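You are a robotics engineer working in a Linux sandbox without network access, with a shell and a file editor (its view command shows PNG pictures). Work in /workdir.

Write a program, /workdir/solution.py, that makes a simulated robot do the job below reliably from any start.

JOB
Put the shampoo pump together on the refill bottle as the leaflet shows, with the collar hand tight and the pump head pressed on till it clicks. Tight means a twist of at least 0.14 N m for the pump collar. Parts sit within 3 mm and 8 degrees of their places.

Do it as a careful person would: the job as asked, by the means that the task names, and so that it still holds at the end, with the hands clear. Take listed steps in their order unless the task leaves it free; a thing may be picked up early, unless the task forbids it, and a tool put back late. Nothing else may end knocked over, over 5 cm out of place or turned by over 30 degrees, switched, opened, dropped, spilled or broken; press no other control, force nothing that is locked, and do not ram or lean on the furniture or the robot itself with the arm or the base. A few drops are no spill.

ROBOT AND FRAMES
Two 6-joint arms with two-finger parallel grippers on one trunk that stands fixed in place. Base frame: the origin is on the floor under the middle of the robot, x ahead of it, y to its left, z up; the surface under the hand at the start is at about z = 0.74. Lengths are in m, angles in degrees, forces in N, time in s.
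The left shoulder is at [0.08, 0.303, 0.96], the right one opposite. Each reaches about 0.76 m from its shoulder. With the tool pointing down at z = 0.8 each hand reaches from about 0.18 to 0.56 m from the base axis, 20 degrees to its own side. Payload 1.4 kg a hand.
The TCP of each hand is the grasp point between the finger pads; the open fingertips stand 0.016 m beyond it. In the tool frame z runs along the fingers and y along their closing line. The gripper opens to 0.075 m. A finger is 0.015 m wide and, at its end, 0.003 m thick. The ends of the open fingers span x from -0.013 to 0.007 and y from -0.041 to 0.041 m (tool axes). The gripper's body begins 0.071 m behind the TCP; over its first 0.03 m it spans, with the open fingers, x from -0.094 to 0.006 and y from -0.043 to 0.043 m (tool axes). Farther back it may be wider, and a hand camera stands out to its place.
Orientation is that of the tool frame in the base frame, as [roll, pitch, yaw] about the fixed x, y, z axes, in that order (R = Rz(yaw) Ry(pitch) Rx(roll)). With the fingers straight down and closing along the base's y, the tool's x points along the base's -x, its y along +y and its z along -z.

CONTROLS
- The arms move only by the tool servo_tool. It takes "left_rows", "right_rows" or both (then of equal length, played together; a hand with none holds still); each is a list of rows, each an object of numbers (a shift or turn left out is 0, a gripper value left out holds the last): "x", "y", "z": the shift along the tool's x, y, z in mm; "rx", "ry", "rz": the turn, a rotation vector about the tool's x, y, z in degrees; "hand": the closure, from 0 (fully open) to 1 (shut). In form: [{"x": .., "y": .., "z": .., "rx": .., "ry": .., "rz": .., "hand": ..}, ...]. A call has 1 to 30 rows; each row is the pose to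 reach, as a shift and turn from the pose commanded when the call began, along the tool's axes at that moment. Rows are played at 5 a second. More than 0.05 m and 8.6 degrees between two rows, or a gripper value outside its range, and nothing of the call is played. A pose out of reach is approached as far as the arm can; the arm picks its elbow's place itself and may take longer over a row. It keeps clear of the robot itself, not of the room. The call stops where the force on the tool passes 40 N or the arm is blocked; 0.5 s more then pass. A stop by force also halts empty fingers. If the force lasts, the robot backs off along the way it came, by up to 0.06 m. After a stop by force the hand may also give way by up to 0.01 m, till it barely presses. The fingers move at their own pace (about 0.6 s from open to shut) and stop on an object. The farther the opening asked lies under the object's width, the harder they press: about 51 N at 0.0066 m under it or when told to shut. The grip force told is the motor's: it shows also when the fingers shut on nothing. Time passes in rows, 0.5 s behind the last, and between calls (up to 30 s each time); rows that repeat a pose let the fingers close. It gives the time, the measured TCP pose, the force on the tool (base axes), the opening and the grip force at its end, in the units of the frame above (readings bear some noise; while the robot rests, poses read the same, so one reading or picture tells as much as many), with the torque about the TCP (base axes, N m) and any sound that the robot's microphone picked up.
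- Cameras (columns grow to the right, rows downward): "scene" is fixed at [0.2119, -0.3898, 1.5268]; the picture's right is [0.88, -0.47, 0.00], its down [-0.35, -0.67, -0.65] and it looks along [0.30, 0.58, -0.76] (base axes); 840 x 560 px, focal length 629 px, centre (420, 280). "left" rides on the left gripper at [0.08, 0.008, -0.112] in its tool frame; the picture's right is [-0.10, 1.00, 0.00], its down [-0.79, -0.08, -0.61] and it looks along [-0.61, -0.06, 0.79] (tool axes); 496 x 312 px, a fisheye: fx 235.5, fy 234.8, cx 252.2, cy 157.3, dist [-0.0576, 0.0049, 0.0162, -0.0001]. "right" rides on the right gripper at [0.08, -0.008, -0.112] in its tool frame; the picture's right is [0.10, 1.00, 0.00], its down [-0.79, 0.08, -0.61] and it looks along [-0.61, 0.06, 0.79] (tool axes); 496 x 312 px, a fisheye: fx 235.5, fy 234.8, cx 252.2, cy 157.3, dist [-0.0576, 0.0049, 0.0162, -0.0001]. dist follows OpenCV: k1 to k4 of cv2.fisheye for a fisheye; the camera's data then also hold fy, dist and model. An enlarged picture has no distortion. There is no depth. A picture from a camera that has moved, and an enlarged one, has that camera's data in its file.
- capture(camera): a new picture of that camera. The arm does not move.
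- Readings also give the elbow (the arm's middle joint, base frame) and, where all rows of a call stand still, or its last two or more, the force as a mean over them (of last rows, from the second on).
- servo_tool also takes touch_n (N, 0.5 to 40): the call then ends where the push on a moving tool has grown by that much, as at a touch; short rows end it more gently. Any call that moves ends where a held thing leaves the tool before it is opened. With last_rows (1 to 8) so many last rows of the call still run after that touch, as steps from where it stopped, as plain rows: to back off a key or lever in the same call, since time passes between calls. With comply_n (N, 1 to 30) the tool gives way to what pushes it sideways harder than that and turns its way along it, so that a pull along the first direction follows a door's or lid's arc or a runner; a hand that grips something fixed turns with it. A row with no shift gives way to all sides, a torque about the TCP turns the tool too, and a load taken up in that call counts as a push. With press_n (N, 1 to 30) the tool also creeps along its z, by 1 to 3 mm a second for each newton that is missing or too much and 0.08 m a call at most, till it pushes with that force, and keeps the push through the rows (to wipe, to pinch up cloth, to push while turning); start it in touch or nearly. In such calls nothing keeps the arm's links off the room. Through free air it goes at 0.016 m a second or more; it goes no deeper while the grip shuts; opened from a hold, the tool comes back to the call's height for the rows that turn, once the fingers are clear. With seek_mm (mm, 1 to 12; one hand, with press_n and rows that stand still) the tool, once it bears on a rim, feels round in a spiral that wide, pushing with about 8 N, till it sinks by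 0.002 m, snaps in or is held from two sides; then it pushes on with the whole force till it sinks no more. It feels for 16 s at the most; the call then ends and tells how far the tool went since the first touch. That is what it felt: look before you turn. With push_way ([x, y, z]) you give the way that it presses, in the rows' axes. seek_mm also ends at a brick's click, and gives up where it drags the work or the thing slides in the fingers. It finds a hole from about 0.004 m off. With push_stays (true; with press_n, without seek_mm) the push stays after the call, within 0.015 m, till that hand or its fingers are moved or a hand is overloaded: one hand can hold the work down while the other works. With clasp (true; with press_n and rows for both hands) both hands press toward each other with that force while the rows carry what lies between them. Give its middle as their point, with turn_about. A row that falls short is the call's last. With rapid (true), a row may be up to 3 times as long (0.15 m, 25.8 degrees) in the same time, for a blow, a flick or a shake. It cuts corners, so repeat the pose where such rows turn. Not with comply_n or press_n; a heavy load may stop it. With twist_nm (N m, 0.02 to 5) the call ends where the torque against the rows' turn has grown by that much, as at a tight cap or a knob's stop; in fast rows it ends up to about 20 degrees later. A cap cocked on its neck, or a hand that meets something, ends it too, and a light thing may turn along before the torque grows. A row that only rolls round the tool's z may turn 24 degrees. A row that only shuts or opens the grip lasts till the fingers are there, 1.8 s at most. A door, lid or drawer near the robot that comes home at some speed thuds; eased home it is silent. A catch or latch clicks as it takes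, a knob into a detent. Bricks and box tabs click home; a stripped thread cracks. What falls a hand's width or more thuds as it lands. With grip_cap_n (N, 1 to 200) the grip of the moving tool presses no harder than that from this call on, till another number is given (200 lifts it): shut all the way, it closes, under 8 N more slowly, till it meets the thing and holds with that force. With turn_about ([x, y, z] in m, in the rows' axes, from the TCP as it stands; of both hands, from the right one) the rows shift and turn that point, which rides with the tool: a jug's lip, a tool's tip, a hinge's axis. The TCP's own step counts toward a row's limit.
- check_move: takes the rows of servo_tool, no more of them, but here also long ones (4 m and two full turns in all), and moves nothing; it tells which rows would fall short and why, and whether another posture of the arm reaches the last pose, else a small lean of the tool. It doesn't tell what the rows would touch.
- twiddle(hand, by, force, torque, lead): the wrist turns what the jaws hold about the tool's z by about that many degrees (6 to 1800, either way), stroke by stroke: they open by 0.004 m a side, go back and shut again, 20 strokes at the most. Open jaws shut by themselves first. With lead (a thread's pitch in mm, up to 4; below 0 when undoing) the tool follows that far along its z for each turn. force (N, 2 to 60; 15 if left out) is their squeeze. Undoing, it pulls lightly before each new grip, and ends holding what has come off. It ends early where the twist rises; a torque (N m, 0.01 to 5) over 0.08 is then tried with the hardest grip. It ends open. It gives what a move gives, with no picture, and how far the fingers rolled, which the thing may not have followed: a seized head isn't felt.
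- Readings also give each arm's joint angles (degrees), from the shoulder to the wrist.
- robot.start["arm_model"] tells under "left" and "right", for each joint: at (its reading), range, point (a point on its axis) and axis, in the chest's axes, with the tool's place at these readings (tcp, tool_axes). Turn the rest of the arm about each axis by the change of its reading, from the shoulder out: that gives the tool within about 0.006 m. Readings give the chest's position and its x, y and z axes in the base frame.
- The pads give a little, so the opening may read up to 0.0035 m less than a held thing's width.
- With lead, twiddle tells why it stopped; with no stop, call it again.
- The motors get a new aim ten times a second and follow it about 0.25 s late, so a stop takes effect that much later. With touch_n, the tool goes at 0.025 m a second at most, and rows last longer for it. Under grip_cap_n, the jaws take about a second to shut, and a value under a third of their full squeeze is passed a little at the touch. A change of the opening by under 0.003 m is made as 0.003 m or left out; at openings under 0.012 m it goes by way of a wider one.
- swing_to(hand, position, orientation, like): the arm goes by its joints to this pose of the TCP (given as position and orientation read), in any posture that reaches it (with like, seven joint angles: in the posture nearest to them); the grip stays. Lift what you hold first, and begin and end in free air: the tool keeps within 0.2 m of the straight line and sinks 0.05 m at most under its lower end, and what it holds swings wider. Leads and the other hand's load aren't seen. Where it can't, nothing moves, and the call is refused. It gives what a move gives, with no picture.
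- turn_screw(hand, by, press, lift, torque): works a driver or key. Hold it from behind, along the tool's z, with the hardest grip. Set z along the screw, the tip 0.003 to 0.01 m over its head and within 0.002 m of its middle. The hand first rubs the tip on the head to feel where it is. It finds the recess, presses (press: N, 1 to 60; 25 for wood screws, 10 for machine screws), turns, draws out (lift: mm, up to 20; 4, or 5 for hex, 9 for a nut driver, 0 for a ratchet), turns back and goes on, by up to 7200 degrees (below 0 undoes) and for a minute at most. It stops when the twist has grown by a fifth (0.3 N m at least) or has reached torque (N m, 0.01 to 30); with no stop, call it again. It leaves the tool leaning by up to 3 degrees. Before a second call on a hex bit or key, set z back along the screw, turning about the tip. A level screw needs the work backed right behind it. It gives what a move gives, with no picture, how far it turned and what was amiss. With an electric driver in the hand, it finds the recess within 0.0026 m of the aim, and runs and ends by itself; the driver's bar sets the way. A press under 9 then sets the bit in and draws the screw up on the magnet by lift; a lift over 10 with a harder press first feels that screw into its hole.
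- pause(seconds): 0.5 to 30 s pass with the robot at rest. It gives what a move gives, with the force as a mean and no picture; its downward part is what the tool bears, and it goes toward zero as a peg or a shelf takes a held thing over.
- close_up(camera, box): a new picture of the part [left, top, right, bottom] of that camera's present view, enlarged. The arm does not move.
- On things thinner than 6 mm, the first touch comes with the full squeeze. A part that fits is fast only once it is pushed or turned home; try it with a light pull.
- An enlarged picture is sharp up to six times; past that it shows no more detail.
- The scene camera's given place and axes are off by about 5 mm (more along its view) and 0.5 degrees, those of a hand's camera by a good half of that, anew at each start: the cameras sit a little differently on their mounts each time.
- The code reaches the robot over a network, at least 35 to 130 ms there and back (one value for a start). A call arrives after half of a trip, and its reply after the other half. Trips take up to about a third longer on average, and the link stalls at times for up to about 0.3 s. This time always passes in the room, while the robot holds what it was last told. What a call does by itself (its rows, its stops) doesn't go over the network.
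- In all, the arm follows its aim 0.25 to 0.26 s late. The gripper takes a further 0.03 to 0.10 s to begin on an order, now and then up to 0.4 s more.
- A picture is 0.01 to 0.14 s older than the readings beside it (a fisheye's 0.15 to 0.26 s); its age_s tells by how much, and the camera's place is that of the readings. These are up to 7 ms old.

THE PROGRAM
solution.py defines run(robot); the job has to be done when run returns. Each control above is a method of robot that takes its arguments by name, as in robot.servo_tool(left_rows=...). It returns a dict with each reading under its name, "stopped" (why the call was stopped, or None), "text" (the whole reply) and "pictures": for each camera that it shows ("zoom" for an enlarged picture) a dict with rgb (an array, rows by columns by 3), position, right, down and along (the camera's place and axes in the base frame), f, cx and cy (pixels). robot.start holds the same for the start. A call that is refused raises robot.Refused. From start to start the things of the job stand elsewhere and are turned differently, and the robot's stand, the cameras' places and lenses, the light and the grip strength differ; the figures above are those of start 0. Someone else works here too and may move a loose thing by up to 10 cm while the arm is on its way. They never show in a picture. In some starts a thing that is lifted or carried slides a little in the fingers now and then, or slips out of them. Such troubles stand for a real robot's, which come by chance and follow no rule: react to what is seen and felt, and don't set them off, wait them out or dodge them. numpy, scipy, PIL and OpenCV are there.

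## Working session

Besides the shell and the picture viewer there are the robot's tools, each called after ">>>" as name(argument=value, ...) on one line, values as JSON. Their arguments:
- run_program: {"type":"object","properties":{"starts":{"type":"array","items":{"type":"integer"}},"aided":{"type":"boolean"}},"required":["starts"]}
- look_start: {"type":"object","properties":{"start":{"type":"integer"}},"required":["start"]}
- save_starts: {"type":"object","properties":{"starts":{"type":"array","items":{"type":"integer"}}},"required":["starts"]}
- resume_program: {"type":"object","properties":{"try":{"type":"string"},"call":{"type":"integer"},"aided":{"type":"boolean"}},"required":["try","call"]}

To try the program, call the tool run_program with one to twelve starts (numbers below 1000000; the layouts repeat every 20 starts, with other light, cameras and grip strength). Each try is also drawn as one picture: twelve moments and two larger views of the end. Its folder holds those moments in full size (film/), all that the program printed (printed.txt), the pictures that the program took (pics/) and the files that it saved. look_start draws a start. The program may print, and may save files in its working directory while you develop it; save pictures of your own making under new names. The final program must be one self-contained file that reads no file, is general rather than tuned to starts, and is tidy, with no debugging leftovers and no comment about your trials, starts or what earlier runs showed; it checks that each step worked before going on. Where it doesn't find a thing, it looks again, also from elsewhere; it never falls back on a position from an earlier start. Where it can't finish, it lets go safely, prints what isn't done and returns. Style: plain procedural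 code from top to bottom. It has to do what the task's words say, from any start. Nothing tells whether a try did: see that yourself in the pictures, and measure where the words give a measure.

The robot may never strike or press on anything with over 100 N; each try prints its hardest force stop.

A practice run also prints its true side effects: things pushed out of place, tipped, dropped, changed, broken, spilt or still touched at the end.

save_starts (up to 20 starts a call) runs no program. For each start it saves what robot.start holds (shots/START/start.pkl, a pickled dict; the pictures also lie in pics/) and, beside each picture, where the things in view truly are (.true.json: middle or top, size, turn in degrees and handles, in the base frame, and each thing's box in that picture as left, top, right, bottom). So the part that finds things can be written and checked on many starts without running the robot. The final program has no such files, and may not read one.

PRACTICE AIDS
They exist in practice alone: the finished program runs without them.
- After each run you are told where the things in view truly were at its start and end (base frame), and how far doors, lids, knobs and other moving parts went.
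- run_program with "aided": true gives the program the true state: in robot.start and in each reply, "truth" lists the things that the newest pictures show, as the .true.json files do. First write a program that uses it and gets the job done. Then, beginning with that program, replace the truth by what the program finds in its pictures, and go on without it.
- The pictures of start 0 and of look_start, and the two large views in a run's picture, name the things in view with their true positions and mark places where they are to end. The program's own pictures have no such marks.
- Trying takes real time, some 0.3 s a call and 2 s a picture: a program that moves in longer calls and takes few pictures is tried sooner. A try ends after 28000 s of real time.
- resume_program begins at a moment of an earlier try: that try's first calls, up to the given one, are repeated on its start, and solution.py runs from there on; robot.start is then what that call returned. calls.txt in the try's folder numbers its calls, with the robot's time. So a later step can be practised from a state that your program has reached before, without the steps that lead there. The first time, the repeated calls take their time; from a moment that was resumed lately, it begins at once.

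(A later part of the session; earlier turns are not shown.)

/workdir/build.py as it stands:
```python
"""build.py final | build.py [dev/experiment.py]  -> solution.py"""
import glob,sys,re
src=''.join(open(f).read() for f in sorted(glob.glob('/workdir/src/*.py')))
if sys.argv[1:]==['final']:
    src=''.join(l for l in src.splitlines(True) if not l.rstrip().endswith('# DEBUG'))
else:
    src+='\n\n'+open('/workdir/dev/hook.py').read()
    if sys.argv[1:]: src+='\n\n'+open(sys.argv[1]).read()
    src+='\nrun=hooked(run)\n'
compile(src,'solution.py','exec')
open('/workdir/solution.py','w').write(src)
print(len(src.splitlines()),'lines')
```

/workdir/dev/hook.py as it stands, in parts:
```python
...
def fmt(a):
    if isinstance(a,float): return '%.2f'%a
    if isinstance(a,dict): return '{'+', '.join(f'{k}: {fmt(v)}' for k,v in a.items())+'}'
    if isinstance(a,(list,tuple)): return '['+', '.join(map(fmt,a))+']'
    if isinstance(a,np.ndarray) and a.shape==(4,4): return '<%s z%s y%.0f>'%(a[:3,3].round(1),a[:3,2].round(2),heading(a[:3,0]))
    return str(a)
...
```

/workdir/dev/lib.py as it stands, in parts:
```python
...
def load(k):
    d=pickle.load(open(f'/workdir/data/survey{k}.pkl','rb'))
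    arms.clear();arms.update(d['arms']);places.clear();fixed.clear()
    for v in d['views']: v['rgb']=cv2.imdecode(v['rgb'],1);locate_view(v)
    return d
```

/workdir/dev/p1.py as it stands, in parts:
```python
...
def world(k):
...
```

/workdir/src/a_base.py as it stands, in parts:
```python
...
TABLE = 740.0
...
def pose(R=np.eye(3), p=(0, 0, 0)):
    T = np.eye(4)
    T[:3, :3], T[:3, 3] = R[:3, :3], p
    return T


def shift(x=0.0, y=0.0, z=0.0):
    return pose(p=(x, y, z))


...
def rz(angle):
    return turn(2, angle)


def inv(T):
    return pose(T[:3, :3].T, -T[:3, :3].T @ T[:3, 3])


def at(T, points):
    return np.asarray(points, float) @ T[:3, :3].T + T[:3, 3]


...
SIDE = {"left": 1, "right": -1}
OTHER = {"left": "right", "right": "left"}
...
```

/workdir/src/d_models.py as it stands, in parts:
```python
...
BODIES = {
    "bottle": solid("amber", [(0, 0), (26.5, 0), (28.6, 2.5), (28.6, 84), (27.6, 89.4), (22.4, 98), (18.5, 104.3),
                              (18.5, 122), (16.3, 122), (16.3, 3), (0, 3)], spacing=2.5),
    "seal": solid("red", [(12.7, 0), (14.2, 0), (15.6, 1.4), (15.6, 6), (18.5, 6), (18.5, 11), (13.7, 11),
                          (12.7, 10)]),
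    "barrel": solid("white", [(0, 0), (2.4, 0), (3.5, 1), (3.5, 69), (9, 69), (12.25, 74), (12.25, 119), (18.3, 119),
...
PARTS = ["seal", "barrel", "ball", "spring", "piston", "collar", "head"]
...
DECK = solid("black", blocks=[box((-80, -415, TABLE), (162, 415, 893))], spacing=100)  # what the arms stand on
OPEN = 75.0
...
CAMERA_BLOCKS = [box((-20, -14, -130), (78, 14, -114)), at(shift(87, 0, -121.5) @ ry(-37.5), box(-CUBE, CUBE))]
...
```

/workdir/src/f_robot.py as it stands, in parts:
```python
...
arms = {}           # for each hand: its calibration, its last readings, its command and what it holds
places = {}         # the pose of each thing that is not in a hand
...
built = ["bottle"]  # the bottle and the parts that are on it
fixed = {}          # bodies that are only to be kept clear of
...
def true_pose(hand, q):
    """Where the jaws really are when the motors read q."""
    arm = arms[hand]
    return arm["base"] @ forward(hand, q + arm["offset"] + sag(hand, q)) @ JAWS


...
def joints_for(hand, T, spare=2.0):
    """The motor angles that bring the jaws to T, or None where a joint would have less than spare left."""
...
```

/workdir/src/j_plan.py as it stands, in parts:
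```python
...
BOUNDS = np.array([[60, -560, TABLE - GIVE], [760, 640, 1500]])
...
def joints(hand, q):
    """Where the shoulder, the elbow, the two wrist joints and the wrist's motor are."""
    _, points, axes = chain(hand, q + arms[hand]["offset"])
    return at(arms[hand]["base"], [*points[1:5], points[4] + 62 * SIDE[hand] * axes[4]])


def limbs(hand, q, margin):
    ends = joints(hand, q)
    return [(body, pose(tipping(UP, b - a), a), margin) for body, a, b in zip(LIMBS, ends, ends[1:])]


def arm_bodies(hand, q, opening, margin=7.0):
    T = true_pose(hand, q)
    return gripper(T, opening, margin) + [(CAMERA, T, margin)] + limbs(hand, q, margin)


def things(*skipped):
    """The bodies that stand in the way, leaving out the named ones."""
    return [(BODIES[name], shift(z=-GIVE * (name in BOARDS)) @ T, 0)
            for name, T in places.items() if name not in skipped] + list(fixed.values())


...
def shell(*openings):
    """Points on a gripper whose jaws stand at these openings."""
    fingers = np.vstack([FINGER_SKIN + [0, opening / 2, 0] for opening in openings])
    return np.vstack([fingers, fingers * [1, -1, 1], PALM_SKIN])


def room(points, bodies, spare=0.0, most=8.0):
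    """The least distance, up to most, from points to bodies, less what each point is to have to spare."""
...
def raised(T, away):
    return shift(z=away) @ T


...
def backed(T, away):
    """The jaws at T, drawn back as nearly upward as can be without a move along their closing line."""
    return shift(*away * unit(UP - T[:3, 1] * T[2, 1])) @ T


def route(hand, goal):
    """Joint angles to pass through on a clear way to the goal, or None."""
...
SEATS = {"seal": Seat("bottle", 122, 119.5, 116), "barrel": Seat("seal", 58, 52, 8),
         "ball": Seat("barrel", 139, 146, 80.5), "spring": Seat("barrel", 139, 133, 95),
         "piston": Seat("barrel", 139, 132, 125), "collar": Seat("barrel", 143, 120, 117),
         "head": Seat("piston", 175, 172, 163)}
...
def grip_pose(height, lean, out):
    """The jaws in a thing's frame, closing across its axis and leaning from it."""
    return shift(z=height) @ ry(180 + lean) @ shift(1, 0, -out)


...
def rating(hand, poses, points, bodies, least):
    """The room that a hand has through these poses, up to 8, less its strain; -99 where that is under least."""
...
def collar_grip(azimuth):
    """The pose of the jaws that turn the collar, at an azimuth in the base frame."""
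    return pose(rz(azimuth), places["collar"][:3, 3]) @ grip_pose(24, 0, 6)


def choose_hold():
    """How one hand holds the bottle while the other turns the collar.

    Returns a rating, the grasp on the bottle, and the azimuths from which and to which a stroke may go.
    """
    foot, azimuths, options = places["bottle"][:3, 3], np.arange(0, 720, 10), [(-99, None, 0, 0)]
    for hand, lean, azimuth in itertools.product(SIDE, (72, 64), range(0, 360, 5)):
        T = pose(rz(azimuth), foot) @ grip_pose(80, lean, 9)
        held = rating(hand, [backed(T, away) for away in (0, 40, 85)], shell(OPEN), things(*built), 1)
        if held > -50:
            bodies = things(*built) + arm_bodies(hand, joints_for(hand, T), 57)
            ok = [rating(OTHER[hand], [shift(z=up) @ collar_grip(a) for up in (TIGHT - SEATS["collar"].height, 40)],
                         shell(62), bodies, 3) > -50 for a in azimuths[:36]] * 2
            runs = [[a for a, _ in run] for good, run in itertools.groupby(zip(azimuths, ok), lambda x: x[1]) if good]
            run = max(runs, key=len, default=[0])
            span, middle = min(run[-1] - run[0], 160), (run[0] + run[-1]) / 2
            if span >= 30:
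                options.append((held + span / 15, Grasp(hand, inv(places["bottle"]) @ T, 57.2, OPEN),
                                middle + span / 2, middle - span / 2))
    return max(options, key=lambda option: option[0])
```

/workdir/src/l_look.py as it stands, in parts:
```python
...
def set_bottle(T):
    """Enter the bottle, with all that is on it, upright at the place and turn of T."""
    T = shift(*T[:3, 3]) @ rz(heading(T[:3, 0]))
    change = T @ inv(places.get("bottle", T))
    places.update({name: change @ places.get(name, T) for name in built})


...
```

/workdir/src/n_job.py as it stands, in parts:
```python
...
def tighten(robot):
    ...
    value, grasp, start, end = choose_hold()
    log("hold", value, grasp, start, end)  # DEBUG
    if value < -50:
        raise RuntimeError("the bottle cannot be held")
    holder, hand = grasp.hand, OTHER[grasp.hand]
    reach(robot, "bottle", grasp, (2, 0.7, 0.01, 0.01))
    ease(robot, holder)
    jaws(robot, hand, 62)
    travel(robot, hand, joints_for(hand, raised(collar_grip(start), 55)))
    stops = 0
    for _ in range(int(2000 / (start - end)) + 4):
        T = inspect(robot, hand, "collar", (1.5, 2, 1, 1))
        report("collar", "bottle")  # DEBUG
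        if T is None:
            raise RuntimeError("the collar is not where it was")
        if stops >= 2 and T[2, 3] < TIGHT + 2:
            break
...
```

View /workdir/start0/pics/000_scene.png

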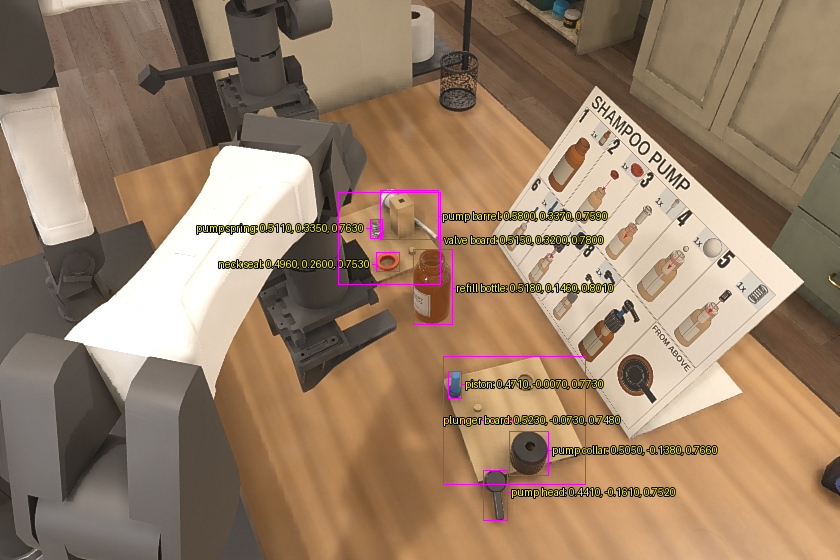

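```bash
cd /workdir && cat > dev/h1.py <<'EOF'
from p1 import *
def setup(k,x=380,y=0):
    world(k);fixed['deck']=(DECK,np.eye(4),1.0)
    spot=pose(places['bottle'],(x,y,740));places['bottle']=spot
    for n in PARTS[:-1]: places[n]=spot@shift(z=SEATS[n].height);built.append(n)
def why(hand,q,points,bodies):
    T, ends = true_pose(hand, q), joints(hand, q)
    spare = 0.035 * np.hypot(points[:, 0], points[:, 2] - 12)
    p = at(T, points);c=p.T
    r={'lo':((c-spare).min(1)-BOUNDS[0])[2],'ends':ends[:,2].min()-46-TABLE,'cam':room(at(T, CAMERA_BLOCKS[1]), limbs(hand, q, -15)[:3], 0, 30),
       'pts':room(p,bodies,spare,30),'limb':room(np.vstack([np.linspace(ends[1], ends[2], 7), ends[3:]]), bodies, 50, 30)}
    return ' '.join('%s %.0f'%x for x in r.items())
if __name__=='__main__':
  k=int(sys.argv[1]);setup(k,float(sys.argv[2]));foot=places['bottle'][:3,3]
  for hand,lean,h in itertools.product(['left'],(80,72,64),(80,)):
    for az in range(160,300,10):
        T = pose(rz(az), foot) @ grip_pose(h, lean, 9)
        q=joints_for(hand,T,3)
        if q is None: continue
        bodies = things(*built) + arm_bodies(hand, q, 57)
        ok=''.join('#' if rating(OTHER[hand], [shift(z=up) @ collar_grip(a) for up in (-10, 40)],shell(62), bodies, 3) > -50 else '.' for a in range(0,360,10))
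        print(hand,lean,h,az,q.round(),why(hand,q,shell(OPEN),things(*built)),[round(rating(hand,[backed(T,a)],shell(OPEN),things(*built),-20)) for a in (0,40,85)],ok)
EOF
cd dev; python3 h1.py 0 380; python3 h1.py 0 360
```

```text
left 80 80 200 [  69.   58.  105.    4.  169. -101.] lo -2 ends 25 cam 21 pts 26 limb -16 [-16, -8, -2] ...........###...............######.
left 80 80 210 [ 69.  74.  71.  71. 166. -52.] lo -2 ends -11 cam 14 pts 30 limb 3 [-11, 8, 7] ...........####..............######.
left 72 80 200 [ 69.  54. 104.  13. 161. -96.] lo 10 ends 51 cam 30 pts 24 limb -5 [-5, -2, -2] ..............................#####.
left 72 80 210 [ 69.  65.  80.  55. 159. -66.] lo 10 ends 28 cam 30 pts 30 limb 10 [8, 8, 8] ...........#...................####.
left 64 80 200 [ 69.  50. 104.  18. 153. -95.] lo 23 ends 76 cam 30 pts 25 limb -1 [-1, 2, 3] ....................................
left 64 80 210 [ 69.  59.  85.  48. 152. -73.] lo 23 ends 62 cam 30 pts 30 limb 15 [8, 8, 8] ....................................
left 64 80 220 [ 68.  70.  63.  75. 148. -56.] lo 23 ends 47 cam 30 pts 30 limb 24 [8, 8, -99] ....................................
left 80 80 200 [ 72.  60. 101.  22. 169. -86.] lo -2 ends 22 cam 17 pts 6 limb -24 [-99, -99, -99] ##......######...............#######
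left 80 80 210 [ 72.  75.  70.  79. 165. -43.] lo -2 ends -18 cam 13 pts 15 limb -13 [-18, -10, -99] ##......#######..............#######
left 72 80 200 [ 72.  55. 103.  23. 161. -87.] lo 10 ends 49 cam 30 pts 4 limb -22 [-99, -99, -99] ........###...................#####.
left 72 80 210 [ 72.  66.  80.  61. 158. -59.] lo 10 ends 22 cam 29 pts 14 limb -9 [-9, -9, -9] ........####...................#####
left 64 80 190 [  71.   44.  121.   -7.  151. -112.] lo 23 ends 75 cam 30 pts -1 limb -26 [-99, -99, 2] ....................................
left 64 80 200 [ 72.  50. 104.  24. 153. -89.] lo 23 ends 75 cam 30 pts 5 limb -18 [-18, -18, 3] ....................................
left 64 80 210 [ 71.  59.  86.  52. 151. -68.] lo 23 ends 56 cam 30 pts 16 limb -6 [-6, -6, 3] ....................................
left 64 80 220 [ 70.  70.  65.  77. 147. -52.] lo 23 ends 43 cam 30 pts 30 limb 12 [8, 7, -99] ....................................
```

```bash
cd /workdir/dev && cat > h2.py <<'EOF'
from h1 import *
setup(0,float(sys.argv[1]));foot=places['bottle'][:3,3]
hand='left';T = pose(rz(float(sys.argv[2])), foot) @ grip_pose(float(sys.argv[4]), float(sys.argv[3]), 9);q=joints_for(hand,T,3)
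AB=arm_bodies(hand, q, 57);names=['f1','f2','palm','cam','upper','fore','wrist','motor']
print(q,fmt(T),joints(hand,q).round())
for a in range(0,360,15):
  for up in (-10,):
    G=shift(z=up)@collar_grip(a);q2=joints_for('right',G,3)
    if q2 is None: print(a,'unreach');continue
    pts=shell(62);sp=0.035 * np.hypot(pts[:, 0], pts[:, 2] - 12);p=at(G,pts)
    print(a,up,q2.round(),{n:round(room(p,[b],sp,30)) for n,b in zip(names,AB) if room(p,[b],sp,30)<15},why('right',q2,pts,things(*built)+AB))
EOF
python3 h2.py 380 210 72 80
```

```text
[ 69.16  65.26  80.08  55.2  159.36 -65.93] <[372.9  -4.1 823.7] z[ 0.82  0.48 -0.31]> [[  71.  282.  958.]
 [ 162.   60. 1070.]
 [ 235. -116.  906.]
 [ 224.  -91.  837.]
 [ 246. -145.  814.]]
0 -10 [38. 49. 59. 76. 91. 41.] {'cam': -3} lo 124 ends 179 cam 30 pts -3 limb 30
15 -10 [39. 51. 55. 77. 91. 27.] {'cam': -4} lo 124 ends 179 cam 30 pts -4 limb 30
30 -10 [40. 52. 53. 79. 91. 13.] {'cam': -4} lo 124 ends 179 cam 30 pts -4 limb 30
45 -10 [41. 53. 52. 79. 91. -0.] {'cam': -4} lo 124 ends 179 cam 30 pts -4 limb 30
60 -10 [ 43.  52.  53.  78.  91. -14.] {'cam': -3} lo 124 ends 179 cam 30 pts -3 limb 30
75 -10 [ 44.  51.  56.  77.  91. -28.] {'cam': 10} lo 124 ends 179 cam 30 pts 10 limb 30
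90 -10 [ 45.  49.  59.  76.  91. -42.] {'cam': 5} lo 124 ends 179 cam 30 pts 5 limb 30
105 -10 [ 46.  46.  64.  74.  91. -56.] {'cam': 3} lo 124 ends 179 cam 30 pts 3 limb 30
120 -10 [ 47.  44.  68.  72.  91. -70.] {'cam': 3} lo 124 ends 179 cam 30 pts 3 limb 30
135 -10 [ 47.  41.  73.  70.  91. -85.] {'cam': -2} lo 124 ends 179 cam 30 pts -2 limb 30
150 -10 [  47.   38.   78.   68.   91. -100.] {'cam': -10} lo 124 ends 179 cam 30 pts -10 limb 30
165 unreach
180 unreach
195 unreach
210 unreach
225 unreach
240 unreach
255 unreach
270 unreach
285 -10 [ 36.  36.  81.  66.  91. 115.] {'cam': -2} lo 124 ends 179 cam 30 pts -2 limb 30
300 -10 [36. 38. 77. 68. 91. 99.] {'cam': 3} lo 124 ends 179 cam 30 pts 3 limb 30
315 -10 [36. 41. 73. 70. 91. 84.] {'cam': 3} lo 124 ends 179 cam 30 pts 3 limb 30
330 -10 [36. 44. 68. 72. 91. 69.] {'cam': 5} lo 124 ends 179 cam 30 pts 5 limb 30
345 -10 [37. 47. 63. 74. 91. 55.] {'cam': 10} lo 124 ends 179 cam 30 pts 10 limb 30
```

```bash
cd /workdir/dev && cat > h3.py <<'EOF'
from h1 import *
k=int(sys.argv[1])
for x,y in ((380,0),(395,0),(365,0),(380,40),(380,-40)):
  setup(k,x,y);foot=places['bottle'][:3,3];print('spot',x,y)
  res=[]
  for hand,lean,h in itertools.product(SIDE,(76,72,68),(66,71,76,81)):
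    for az in range(100,260,5):
        T = pose(rz(az), foot) @ grip_pose(h, lean, 10)
        v=rating(hand,[backed(T,a) for a in (0,40,85)],shell(OPEN),things(*built),1)
        if v<-50: continue
        q=joints_for(hand,T,3)
        bodies = things(*built) + arm_bodies(hand, q, 57)
        r=np.array([rating(OTHER[hand], [shift(z=up) @ pose(rz(a), places["collar"][:3, 3]) @ grip_pose(25, 0, 8) for up in (-10, 40)],shell(62), bodies, 1) for a in range(0,360,10)])
        ok=''.join('.' if x<-50 else str(int(max(x,0))) for x in r)
        res.append(((r>3).sum()+v,hand,lean,h,az,q.round(),round(v),ok))
  for r in sorted(res,key=lambda r:-r[0])[:5]: print(*r[1:])
EOF
python3 h3.py 0
```

```text
spot 380 0
right 76 81 150 [ 65.  69.  76.  64. 166. -62.] 5 66777777..............2777766......6
right 72 81 150 [ 65.  65.  80.  58. 162. -67.] 8 .476544.................44456.......
left 72 81 210 [ 69.  65.  80.  56. 159. -66.] 8 ...........33.................3445..
right 72 76 150 [ 65.  66.  80.  57. 162. -67.] 6 04532231...............232125......0
left 72 81 215 [ 69.  72.  67.  73. 157. -54.] 7 ...........431................1344..
spot 395 0
right 72 81 150 [ 64.  65.  80.  53. 163. -73.] 8 ..65444.................333.........
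right 76 81 150 [ 64.  68.  77.  57. 167. -68.] 5 ..677777..............27766.........
right 76 81 155 [ 64.  61.  92.  30. 168. -88.] 5 ..677777...............4766.........
right 72 81 145 [ 63.  72.  66.  73. 161. -59.] 7 ..64441................1344.........
right 72 81 155 [ 64.  59.  93.  31. 164. -88.] 7 ..665441................133.........
spot 365 0
right 68 66 145 [ 67.  71.  71.  72. 156. -56.] 2 74..........................36666667
right 68 71 145 [ 67.  70.  71.  72. 156. -56.] 6 31..........................13313313
right 68 76 145 [ 67.  69.  71.  73. 156. -56.] 5 .40........................04.......
right 68 81 145 [ 67.  68.  72.  73. 156. -56.] 5 .1..........................1.......
left 68 76 215 [ 71.  68.  72.  69. 153. -56.] 4 ..................................04
spot 380 40
right 72 81 150 [ 67.  75.  59.  74. 162. -62.] 5 .576544.................445675......
right 68 71 150 [ 67.  73.  63.  68. 158. -66.] 7 24...........................4253535
right 68 66 150 [ 67.  73.  63.  68. 158. -66.] 2 662.........................26667776
right 68 76 150 [ 67.  72.  63.  68. 158. -66.] 8 .52.........................21.0.1.0
left 72 81 210 [ 67.  58.  96.  41. 160. -72.] 8 ..............................3.....
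spot 380 -40
left 72 81 210 [ 71.  75.  60.  71. 158. -61.] 3 .......576444.................444675
left 68 71 210 [ 71.  72.  63.  65. 155. -65.] 7 24252423...........................3
left 68 66 210 [ 71.  73.  63.  64. 155. -65.] 2 666766662.........................26
right 76 81 145 [ 63.  68.  81.  67. 165. -54.] 5 ....6773..............36............
right 72 81 145 [ 63.  64.  85.  61. 162. -61.] 8 ....331................0............
```

```bash
cd /workdir && python3 - <<'EOF'
import re
p='src/j_plan.py';s=open(p).read()
s=s.replace('@ grip_pose(24, 0, 6)','@ grip_pose(25, 0, 9)')
s=s.replace('''    for hand, lean, azimuth in itertools.product(SIDE, (72, 64), range(0, 360, 5)):
        T = pose(rz(azimuth), foot) @ grip_pose(80, lean, 9)''','''    for hand, height, lean, azimuth in itertools.product(SIDE, (81, 76, 71), (76, 73, 70, 67), range(0, 360, 5)):
        T = pose(rz(azimuth), foot) @ grip_pose(height, lean, 10)''')
s=s.replace("options.append((held + span / 15,","options.append((held + span / 10,")
open(p,'w').write(s)
p='src/n_job.py';s=open(p).read()
s=s.replace("raised(collar_grip(start), 55)","raised(collar_grip(start), 40)")
open(p,'w').write(s)
EOF
cd dev; cat > h4.py <<'EOF'
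from h1 import *
for k in range(20):
    setup(k);t=time.time()
    spots = [np.array([x, y, TABLE]) for y in (0, 20, -20, 45, -45) for x in (380, 362, 398)]
    world(k);spot = max(spots, key=lambda spot: room(spot + BODIES["bottle"]["skin"], things(*built), 0, 12))
    setup(k,*spot[:2])
    v,g,a,b=choose_hold()
    if g is None: print(k,'NONE');continue
    T=places['bottle']@g.pose;q=joints_for(g.hand,T)
    w1=route(g.hand,joints_for(g.hand,backed(T,85)))
    arms[g.hand].update(q=q,opening=57);o=OTHER[g.hand];arms[o]['opening']=62
    w2=route(o,joints_for(o,raised(collar_grip(a),40)))
    print(k,spot[:2],round(v,1),g.hand,fmt(T),q.round(),a,b,w1 and len(w1),w2 and len(w2),'%.1f'%(time.time()-t),flush=True)
EOF
python3 h4.py
```

```text
0 [380.   0.] 13.0 right <[372.    4.6 824.9] z[ 0.83 -0.48 -0.29]> [ 65.  66.  79.  59. 163. -66.] 60.0 10.0 3 2 4.2
1 [380.   0.] 13.0 left <[372.   -4.6 824.9] z[ 0.83  0.48 -0.29]> [ 67.  67.  78.  60. 163. -69.] 350.0 300.0 3 2 4.7
2 [380.   0.] 14.0 left <[382.4   9.  824.9] z[-0.25 -0.92 -0.29]> [ 17.  55. 105.  12.  17. 104.] 350.0 290.0 2 2 4.9
3 [380.   0.] 11.9 left <[372.   -4.6 824.9] z[ 0.83  0.48 -0.29]> [ 67.  67.  78.  61. 163. -66.] 340.0 300.0 3 2 3.0
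4 [380.   0.] 14.0 left <[382.4   9.  824.9] z[-0.25 -0.92 -0.29]> [ 18.  54. 106.   7.  16. 102.] 350.0 290.0 2 2 4.8
5 [380.   0.] 13.0 left <[383.9   8.4 824.9] z[-0.4  -0.87 -0.29]> [19. 65. 82. 52. 18. 70.] 340.0 290.0 2 2 4.8
6 [380.   0.] 14.0 left <[383.9   8.4 824.9] z[-0.4  -0.87 -0.29]> [18. 65. 80. 54. 19. 73.] 340.0 280.0 2 2 5.3
7 [380.   0.] 13.0 left <[383.2   8.7 824.9] z[-0.33 -0.9  -0.29]> [19. 59. 94. 32. 16. 86.] 340.0 290.0 2 2 3.9
8 [380.   0.] 13.9 left <[382.4   9.  824.9] z[-0.25 -0.92 -0.29]> [ 20.  54. 107.   5.  20. 105.] 350.0 290.0 2 2 4.0
9 [380.   0.] 13.0 right <[372.    4.6 824.9] z[ 0.83 -0.48 -0.29]> [ 69.  67.  77.  55. 164. -67.] 60.0 10.0 2 2 4.0
10 [380.   0.] 20.9 left <[371.8  -4.7 824.4] z[ 0.84  0.49 -0.24]> [ 65.  68.  78.  60. 163. -65.] 475.0 315.0 2 2 5.7
11 [380.   0.] 13.0 left <[372.   -4.6 824.9] z[ 0.83  0.48 -0.29]> [ 68.  66.  79.  57. 161. -67.] 350.0 300.0 3 2 3.8
12 [380.   0.] 13.9 left <[382.4   9.  824.9] z[-0.25 -0.92 -0.29]> [ 16.  55. 104.  13.  15. 103.] 350.0 290.0 2 2 4.7
13 [380.   0.] 14.0 right <[382.4  -9.  824.9] z[-0.25  0.92 -0.29]> [ 19.  55. 106.   5.  17. 102.] 70.0 10.0 2 1 3.0
14 [380.   0.] 13.0 right <[383.2  -8.7 824.9] z[-0.33  0.9  -0.29]> [20. 58. 95. 27. 17. 88.] 70.0 20.0 2 1 3.0
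15 [380.   0.] 13.3 right <[372.4   5.3 824.9] z[ 0.78 -0.55 -0.29]> [ 67.  73.  66.  72. 159. -53.] 60.0 0.0 2 3 4.1
16 [380.   0.] 20.6 left <[371.8  -4.7 824.4] z[ 0.84  0.49 -0.24]> [ 66.  68.  79.  57. 162. -62.] 475.0 315.0 2 2 3.5
17 [380.   0.] 14.0 left <[383.9   8.4 824.9] z[-0.4  -0.87 -0.29]> [19. 65. 81. 51. 17. 69.] 340.0 280.0 2 2 3.3
18 [380.   0.] 14.0 right <[382.4  -9.  824.9] z[-0.25  0.92 -0.29]> [ 19.  54. 107.   6.  18. 101.] 70.0 10.0 2 1 4.3
19 [380.   0.] 14.0 left <[382.4   9.  824.9] z[-0.25 -0.92 -0.29]> [ 19.  54. 106.   5.  18. 104.] 350.0 290.0 2 2 4.7
```

```bash
cd /workdir && python3 build.py && (seq 0 19 | OMP_NUM_THREADS=1 OPENBLAS_NUM_THREADS=1 xargs -P2 -n1 python3 dev/fake.py 2>&1 | tail -60); grep -c PROBLEM /tmp/fake_start*/log.txt | grep -v ':0'; grep -h "watch" /tmp/fake_start0/log.txt
```

```text
2177 lines
                                                                                                         ^^^^^^^^^^^^^^^^^^^^^^^^^^^^^^^^^^
AssertionError: [  3.66 -10.05 -59.71  -3.51  -3.03   5.12]

1 sim 594.7000000000006 calls 393 pics 114 cpu 21.749586917
                                                                                                         ^^^^^^^^^^^^^^^^^^^^^^^^^^^^^^^^^^
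AssertionError: [ -7.65 -14.4  -18.23  -1.51   3.19  13.51]

0 sim 571.7999999999998 calls 386 pics 112 cpu 33.205356801
                                                                                                         ^^^^^^^^^^^^^^^^^^^^^^^^^^^^^^^^^^
AssertionError: [  4.41   2.58 -46.42   1.84  -1.93  -8.32]

2 sim 570.3000000000021 calls 379 pics 111 cpu 28.739828473
Stopped: the head cannot be taken. Not done: put on the head
3 sim 667.0000000000022 calls 454 pics 137 cpu 51.517161069
Stopped: the bottle is nowhere to be seen. Not done: tighten the collar; read the label; put on the head
4 sim 618.7000000000029 calls 423 pics 119 cpu 45.59049213
Stopped: the bottle is nowhere to be seen. Not done: tighten the collar; read the label; put on the head
5 sim 588.7 calls 411 pics 116 cpu 34.237690472
                                                                                                         ^^^^^^^^^^^^^^^^^^^^^^^^^^^^^^^^^^
AssertionError: [ 42.62 -18.86 -68.16   0.58  -8.01   8.12]

6 sim 609.8000000000026 calls 392 pics 114 cpu 28.042799716
Stopped: the bottle is nowhere to be seen. Not done: tighten the collar; read the label; put on the head
8 sim 615.0000000000024 calls 419 pics 118 cpu 30.151602033
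Stopped: the spring cannot be taken. Not done: put on the spring; put on the piston; put on the collar; tighten the collar; read the label; put on the head
7 sim 284.50000000000006 calls 158 pics 54 cpu 59.384414167
Stopped: the bottle is nowhere to be seen. Not done: tighten the collar; read the label; put on the head
9 sim 592.4 calls 410 pics 116 cpu 25.023091099
The pump is assembled.
10 sim 590.5999999999996 calls 323 pics 95 cpu 23.045934258
                                                                                                         ^^^^^^^^^^^^^^^^^^^^^^^^^^^^^^^^^^
AssertionError: [  5.5   -5.41 -73.05   0.52  -3.03  -2.02]

11 sim 611.6000000000004 calls 397 pics 115 cpu 25.205188912
Stopped: the bottle is nowhere to be seen. Not done: tighten the collar; read the label; put on the head
12 sim 635.6000000000028 calls 421 pics 118 cpu 22.084131358
Stopped: the barrel cannot be taken. Not done: put on the barrel; put on the ball; put on the spring; put on the piston; put on the collar; tighten the collar; read the label; put on the head
13 sim 191.7999999999998 calls 105 pics 35 cpu 22.867420233
                                                                                                         ^^^^^^^^^^^^^^^^^^^^^^^^^^^^^^^^^^
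AssertionError: [ -3.5    5.43 -73.56   1.62   0.   -10.7 ]

14 sim 591.4000000000003 calls 390 pics 114 cpu 21.642228537
^^
  File "/workdir/solution.py", line 123, in chain
    j1 = shift(60, 300 * s, 960) @ rz(-s * q[0])
                                           ~^^^
TypeError: 'NoneType' object is not subscriptable

15 sim 577.5000000000024 calls 385 pics 110 cpu 23.588028671
The pump is assembled.
16 sim 576.5 calls 322 pics 95 cpu 30.173411887
Stopped: the bottle is nowhere to be seen. Not done: tighten the collar; read the label; put on the head
17 sim 604.7000000000021 calls 411 pics 116 cpu 30.964562104
                                                                                                         ^^^^^^^^^^^^^^^^^^^^^^^^^^^^^^^^^^
AssertionError: [ -3.95 -12.12 -17.17 -11.59   4.04  -8.04]

18 sim 568.7000000000022 calls 381 pics 112 cpu 24.150933989
Stopped: the bottle is nowhere to be seen. Not done: tighten the collar; read the label; put on the head
19 sim 606.9000000000026 calls 418 pics 118 cpu 28.490877146
/tmp/fake_start12/log.txt:5
/tmp/fake_start13/log.txt:5
/tmp/fake_start17/log.txt:5
/tmp/fake_start19/log.txt:5
/tmp/fake_start3/log.txt:5
/tmp/fake_start4/log.txt:5
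/tmp/fake_start5/log.txt:5
/tmp/fake_start7/log.txt:5
/tmp/fake_start8/log.txt:5
/tmp/fake_start9/log.txt:5
26 52s watch True 1 [ -0.11  43.54 103.89  49.8   16.37  45.02]
48 92s watch True 5 [ 5.05 42.83 81.49 72.19 29.76  4.94]
75 138s watch True 5 [  7.59  42.23 111.06  15.08  16.55  74.75]
95 176s watch True 15 [ 20.09 -16.71 153.37 -10.79  57.17 -11.37]
117 210s watch True 16 [  3.34  31.15 100.27  53.94  20.96 -35.17]
139 245s watch True 12 [ 3.19 47.04 93.47 78.21 18.77 93.24]
382 570s watch True 14 [ 10.84  42.33 110.76  27.15   8.43  94.07]
```

```bash
cd /workdir && grep -A14 Traceback /tmp/fake_start0/log.txt | cut -c1-200; grep -B12 -A22 Traceback /tmp/fake_start15/log.txt | cut -c1-200; grep -B6 -m1 PROBLEM /tmp/fake_start5/log.txt | cut -c1-250;  grep -B6 -m1 PROBLEM /tmp/fake_start13/log.txt | cut -c1-250; grep -B6 -m1 PROBLEM /tmp/fake_start3/log.txt | cut -c1-250;  grep -B6 -m1 PROBLEM /tmp/fake_start7/log.txt | cut -c1-250; grep -h handover /tmp/fake_start*/log.txt | cut -c1-300
```

```text
386 572s Traceback (most recent call last):
  File "/workdir/solution.py", line 2160, in g
    try: f(Spy(robot))
         ~^^^^^^^^^^^^
  File "/workdir/solution.py", line 2062, in run
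    attempt(robot, *steps[0][1:])
    ~~~~~~~^^^^^^^^^^^^^^^^^^^^^^
  File "/workdir/solution.py", line 2036, in attempt
    return step(robot, *names)
  File "/workdir/solution.py", line 1931, in mount
    insert(robot, hand, name)
    ~~~~~~^^^^^^^^^^^^^^^^^^^
  File "/workdir/solution.py", line 1885, in insert
    line_up(robot, hand, name, seat.entry + 9, 2 if name in ("ball", "barrel") else 1)
    ~~~~~~~^^^^^^^^^^^^^^^^^^^^^^^^^^^^^^^^^^^^^^^^^^^^^^^^^^^^^^^^^^^^^^^^^^^^^^^^^^^
339 519s stroke None [0, 0, 0] [0, 0, 0]
344 523s inspect collar {collar: 1.00, bottle: 1.00} <[  0.1  -0.2 108.1] z[ 0.   -0.    1.02] y-0> base [ 0.  0.  0. -0.  0. -0.]
347 529s stroke None [0, 0, 0] [0, 0, 0]
352 533s inspect collar {collar: 1.00, bottle: 1.00} <[  0.1  -0.3 109.7] z[ 0.   -0.    1.04] y-0> base [0. 0. 0. 0. 0. 0.]
355 539s stroke None [0, 0, 0] [0, 0, 0]
360 543s inspect collar {collar: 1.00, bottle: 1.00} <[  0.3  -0.7 113.6] z[ 0.   -0.01  1.08] y-0> base [ 0.  0.  0. -0.  0.  0.]
363 549s stroke None [0, 0, 0] [0, 0, 0]
368 553s inspect collar {collar: 1.00, bottle: 1.00} <[  0.6  -1.5 122.3] z[ 0.01 -0.01  1.17] y-0> base [ 0.  0.  0.  0. -0. -0.]
371 559s stroke None [0, 0, 0] [0, 0, 0]
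376 563s inspect collar {collar: 1.00, bottle: 1.00} <[  1.4  -3.2 142.4] z[ 0.01 -0.03  1.37] y-0> base [ 0.  0.  0. -0. -0. -0.]
379 569s stroke None [0, 0, 0] [0, 0, 0]
383 573s inspect collar {collar: 1.00, bottle: 1.00} <[  3.5  -8.1 194.1] z[ 0.03 -0.08  1.87] y-1> base [ 0.  0.  0. -0.  0.  0.]
385 578s Traceback (most recent call last):
  File "/workdir/solution.py", line 2160, in g
    try: f(Spy(robot))
         ~^^^^^^^^^^^^
  File "/workdir/solution.py", line 2062, in run
    attempt(robot, *steps[0][1:])
    ~~~~~~~^^^^^^^^^^^^^^^^^^^^^^
  File "/workdir/solution.py", line 2036, in attempt
    return step(robot, *names)
  File "/workdir/solution.py", line 1986, in tighten
    stops = stops + 1 if stroke(robot, hand, start, end) else 0
                         ~~~~~~^^^^^^^^^^^^^^^^^^^^^^^^^
  File "/workdir/dev/fake.py", line 43, in stroke
    R.width=45.8;_stroke(robot,hand,a,b);d=min((a-b)/120,places['collar'][2,3]-TABLE-TIGHT);places['collar']=raised(places['collar'],-d);return d<.1
                 ~~~~~~~^^^^^^^^^^^^^^^^
  File "/workdir/solution.py", line 1956, in stroke
    reply = follow(robot, {hand: swivel(hand, start, end, 4)}, twist_nm=0.2)
                                 ~~~~~~^^^^^^^^^^^^^^^^^^^^^
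  File "/workdir/solution.py", line 1948, in swivel
    return [pressing(hand, collar_grip(start + (end - start) * t), force) for t in steps]
            ~~~~~~~~^^^^^^^^^^^^^^^^^^^^^^^^^^^^^^^^^^^^^^^^^^^^^^^^^^^^^
  File "/workdir/solution.py", line 660, in pressing
    T, points, axes = chain(hand, q)
360 505s stroke None [0, 0, 0] [0, 0, 0]
365 509s inspect collar {collar: 1.00, bottle: 1.00} <[ -1.2  -0.1 132.8] z[-0.01 -0.    1.24] y0> base [ 0.  0.  0.  0.  0. -0.]
368 515s stroke None [0, 0, 0] [0, 0, 0]
373 519s inspect collar {collar: 1.00, bottle: 1.00} <[ -3.2  -0.3 164.7] z[-0.03 -0.    1.55] y1> base [ 0.  0.  0. -0.  0.  0.]
376 525s stroke None [0, 0, 0] [0, 0, 0]
380 529s inspect collar {collar: 1.00, bottle: 1.00} <[-10.1  -0.8 254.6] z[-0.09 -0.01  2.4 ] y1> base [0. 0. 0. 0. 0. 0.]
381 531s PROBLEM the right hand was stopped short
32 59s measure seal {seal: 1.00, bottle: 1.00} held [0. 0. 0. 0. 0. 0.] base [0. 0. 0. 0. 0. 0.]
32 59s   lowered to 116.00 <[  0.    0.  113.5] z[-0. -0.  1.] y150> off 0.05 [0, 0, 0]
37 63s inspect seal {seal: 1.00, bottle: 1.00} <[ -0.   0. 116.] z[-0.  0.  1.] y0> base [0. 0. 0. 0. 0. 0.]
37 63s CHECK seal cpu 3.03
39 70s grasp barrel -99 None
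39 70s handover -99 None None None
39 70s PROBLEM the barrel cannot be taken
379 529s inspect collar {collar: 1.00, bottle: 1.00} <[-0.7 -1.7 97.4] z[-0.01 -0.02  0.83] y-0> base [0. 0. 0. 0. 0. 0.]
383 540s CHECK collar cpu 31.10
391 563s label -77.00 1 91.33
391 563s CHECK label cpu 34.50
392 568s grasp head -91.32 [left, <[-2.6 -0.7 27.2] z[ 0.17  0.04 -0.98] y-165>, 28, 44.00]
392 568s handover -99 None None None
392 568s PROBLEM the head cannot be taken
88 157s   miss [ 0.03 -0.02 -2.98] 0.01
91 160s measure ball {ball: 1.00, barrel: 1.00} held [0. 0. 0. 0. 0. 0.] base [0. 0. 0. 0. 0. 0.]
91 160s   lowered to 136.00 <[  0.   0. 136.] z[-0. -0.  1.] y-30> off 0.04 [0, 0, 0]
94 163s CHECK ball cpu 21.84
96 170s grasp spring -99 None
96 170s handover -99 None None None
96 170s PROBLEM the spring cannot be taken
363 546s handover 33.05 [right, <[ 1.4 -1.4 -6.4] z[-0.18  0.18  0.97] y135>, 20.80, 36.80] [left, <[-1.9 -1.9 27.2] z[ 0.12  0.12 -0.98] y-135>, 28, 44] <[ 434.7  -44.1 1013.5] z[ 0.36  0.93 -0.04] y-28>
39 70s handover -99 None None None
55 101s handover -99 None None None
71 131s handover -99 None None None
87 161s handover -99 None None None
103 192s handover -99 None None None
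39 67s handover 22.78 [left, <[ 5.5  1.5 73.9] z[-0.68 -0.18  0.71] y-165>, 24.50, 40.50] [right, <[ -6.   -1.6 106.3] z[ 0.91  0.24 -0.34] y15>, 24.50, 40.50] <[ 466.8  126.2 1057.3] z[ 0.1  -0.91 -0.41] y-135>
392 568s handover -99 None None None
407 599s handover -99 None None None
422 619s handover -99 None None None
437 640s handover -99 None None None
452 667s handover -99 None None None
38 67s handover 24.36 [left, <[ 5.9  5.9 77.4] z[-0.61 -0.61  0.5 ] y45>, 24.50, 40.50] [right, <[  3.3  -3.3 101.3] z[-0.54  0.54 -0.64] y135>, 24.50, 40.50] <[ 382.8  -10.2 1043.7] z[ 0.35 -0.86 -0.37] y-156>
38 63s handover 24.75 [left, <[-5.5 -1.5 73.9] z[0.68 0.18 0.71] y15>, 24.50, 40.50] [right, <[  6.    1.6 106.3] z[-0.91 -0.24 -0.34] y-165>, 24.50, 40.50] <[ 381.2  126.9 1017.4] z[ 0.02 -0.97 -0.25] y-134>
96 170s handover -99 None None None
111 199s handover -99 None None None
126 227s handover -99 None None None
141 256s handover -99 None None None
156 285s handover -99 None None None
```

```bash
cd /workdir && python3 - <<'EOF'
p='src/l_look.py';s=open(p).read()
s=s.replace('''    change = T @ inv(places.get("bottle", T))
    places.update({name: change @ places.get(name, T) for name in built})''','''    places.update({name: T @ inv(places["bottle"]) @ places[name] for name in built[1:]}, bottle=T)''')
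open(p,'w').write(s)
EOF
cat > dev/w1.py <<'EOF'
from h1 import *
import json
ims=[]
for k in map(int,sys.argv[1:]):
    d=world(k);print(k,{n:fmt(T) for n,T in places.items()})
    for n,t in d['truth'].items(): print('   ',n,t['centre'],t['yaw'],t['tilt'])
    s=pickle.load(open(f'/workdir/shots/{k}/start.pkl','rb'))
    ims.append(cv2.resize(s['pictures']['scene']['rgb'][100:400,250:650],None,fx=2,fy=2,interpolation=cv2.INTER_CUBIC))
cv2.imwrite('/workdir/pics/v.png',np.hstack(ims)[...,::-1])
EOF
cd dev; python3 w1.py 13 7
```

```text
13 {'valve board': '<[506.  150.9 740. ] z[ 0. -0.  1.]>', 'plunger board': '<[ 493. -238.  740.] z[0. 0. 1.]>', 'bottle': '<[503.9   7.7 737.3] z[0. 0. 1.]>', 'collar': '<[ 575.2 -198.5  745.3] z[ 0.29 -0.03  0.96]>', 'piston': '<[ 450.7 -296.6  748.1] z[0.02 0.   1.  ]>', 'seal': '<[551.  263.2 738.7] z[0.02 0.   1.  ]>', 'barrel': '<[594.7  55.3 740.5] z[-0.99 -0.07  0.14]>', 'head': '<[ 454.3 -172.   746.2] z[-0.01  0.02  1.  ]>', 'spring': '<[454.3 136.7 745.7] z[0.03 0.02 1.  ]>', 'ball': '<[490.1 169.2 747.5] z[0. 0. 1.]>'}
    refill bottle [0.516, 0.012, 0.801] -75.0 0
    neck seal [0.562, 0.268, 0.745] -91.0 0
    pump barrel [0.541, 0.055, 0.751] 99.0 83
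    valve ball [0.5, 0.173, 0.754] 147.0 0
    pump spring [0.465, 0.141, 0.763] -58.0 0
    piston [0.465, -0.294, 0.773] -48.0 0
    pump collar [0.596, -0.194, 0.763] -72.0 16
    pump head [0.477, -0.182, 0.76] -51.0 0
    valve board [0.514, 0.157, 0.78] -96.0 0
    plunger board [0.505, -0.236, 0.748] -96.0 0
    shampoo pump leaflet [0.768, -0.121, 0.873] -83.0 0
    pen pot [0.85, 0.48, 0.789] -70.0 0
7 {'valve board': '<[515.3 317.1 740. ] z[ 0. -0.  1.]>', 'plunger board': '<[525.5 -40.8 740. ] z[ 0. -0.  1.]>', 'bottle': '<[501.7 168.2 739.6] z[0. 0. 1.]>', 'collar': '<[ 513.2 -108.7  748.1] z[0.   0.01 1.  ]>', 'piston': '<[455.7 -90.3 747.9] z[-0.  0.  1.]>', 'seal': '<[432.  290.2 745.9] z[-0.38 -0.02  0.92]>', 'barrel': '<[472.7 420.7 760.2] z[ 0.97 -0.25  0.  ]>', 'head': '<[605.9   3.4 748.3] z[ 0.04 -0.    1.  ]>', 'spring': '<[616.5 322.7 753.3] z[-0.98  0.17  0.05]>', 'ball': '<[367.  342.7 739.5] z[0. 0. 1.]>'}
    refill bottle [0.501, 0.165, 0.801] -109.0 0
    neck seal [0.43, 0.286, 0.75] 168.0 22
    pump barrel [0.536, 0.4, 0.76] 75.0 90
    valve ball [0.367, 0.339, 0.746] -40.0 0
    pump spring [0.605, 0.318, 0.749] -78.0 90
    piston [0.453, -0.094, 0.773] -104.0 0
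    pump collar [0.511, -0.113, 0.766] 111.0 0
    pump head [0.591, 0.004, 0.76] 161.0 0
    valve board [0.512, 0.313, 0.78] -87.0 0
    plunger board [0.523, -0.044, 0.748] -94.0 0
    tape measure [0.85, -0.37, 0.773] -65.0 1
    shampoo pump leaflet [0.775, 0.172, 0.873] -82.0 0
```

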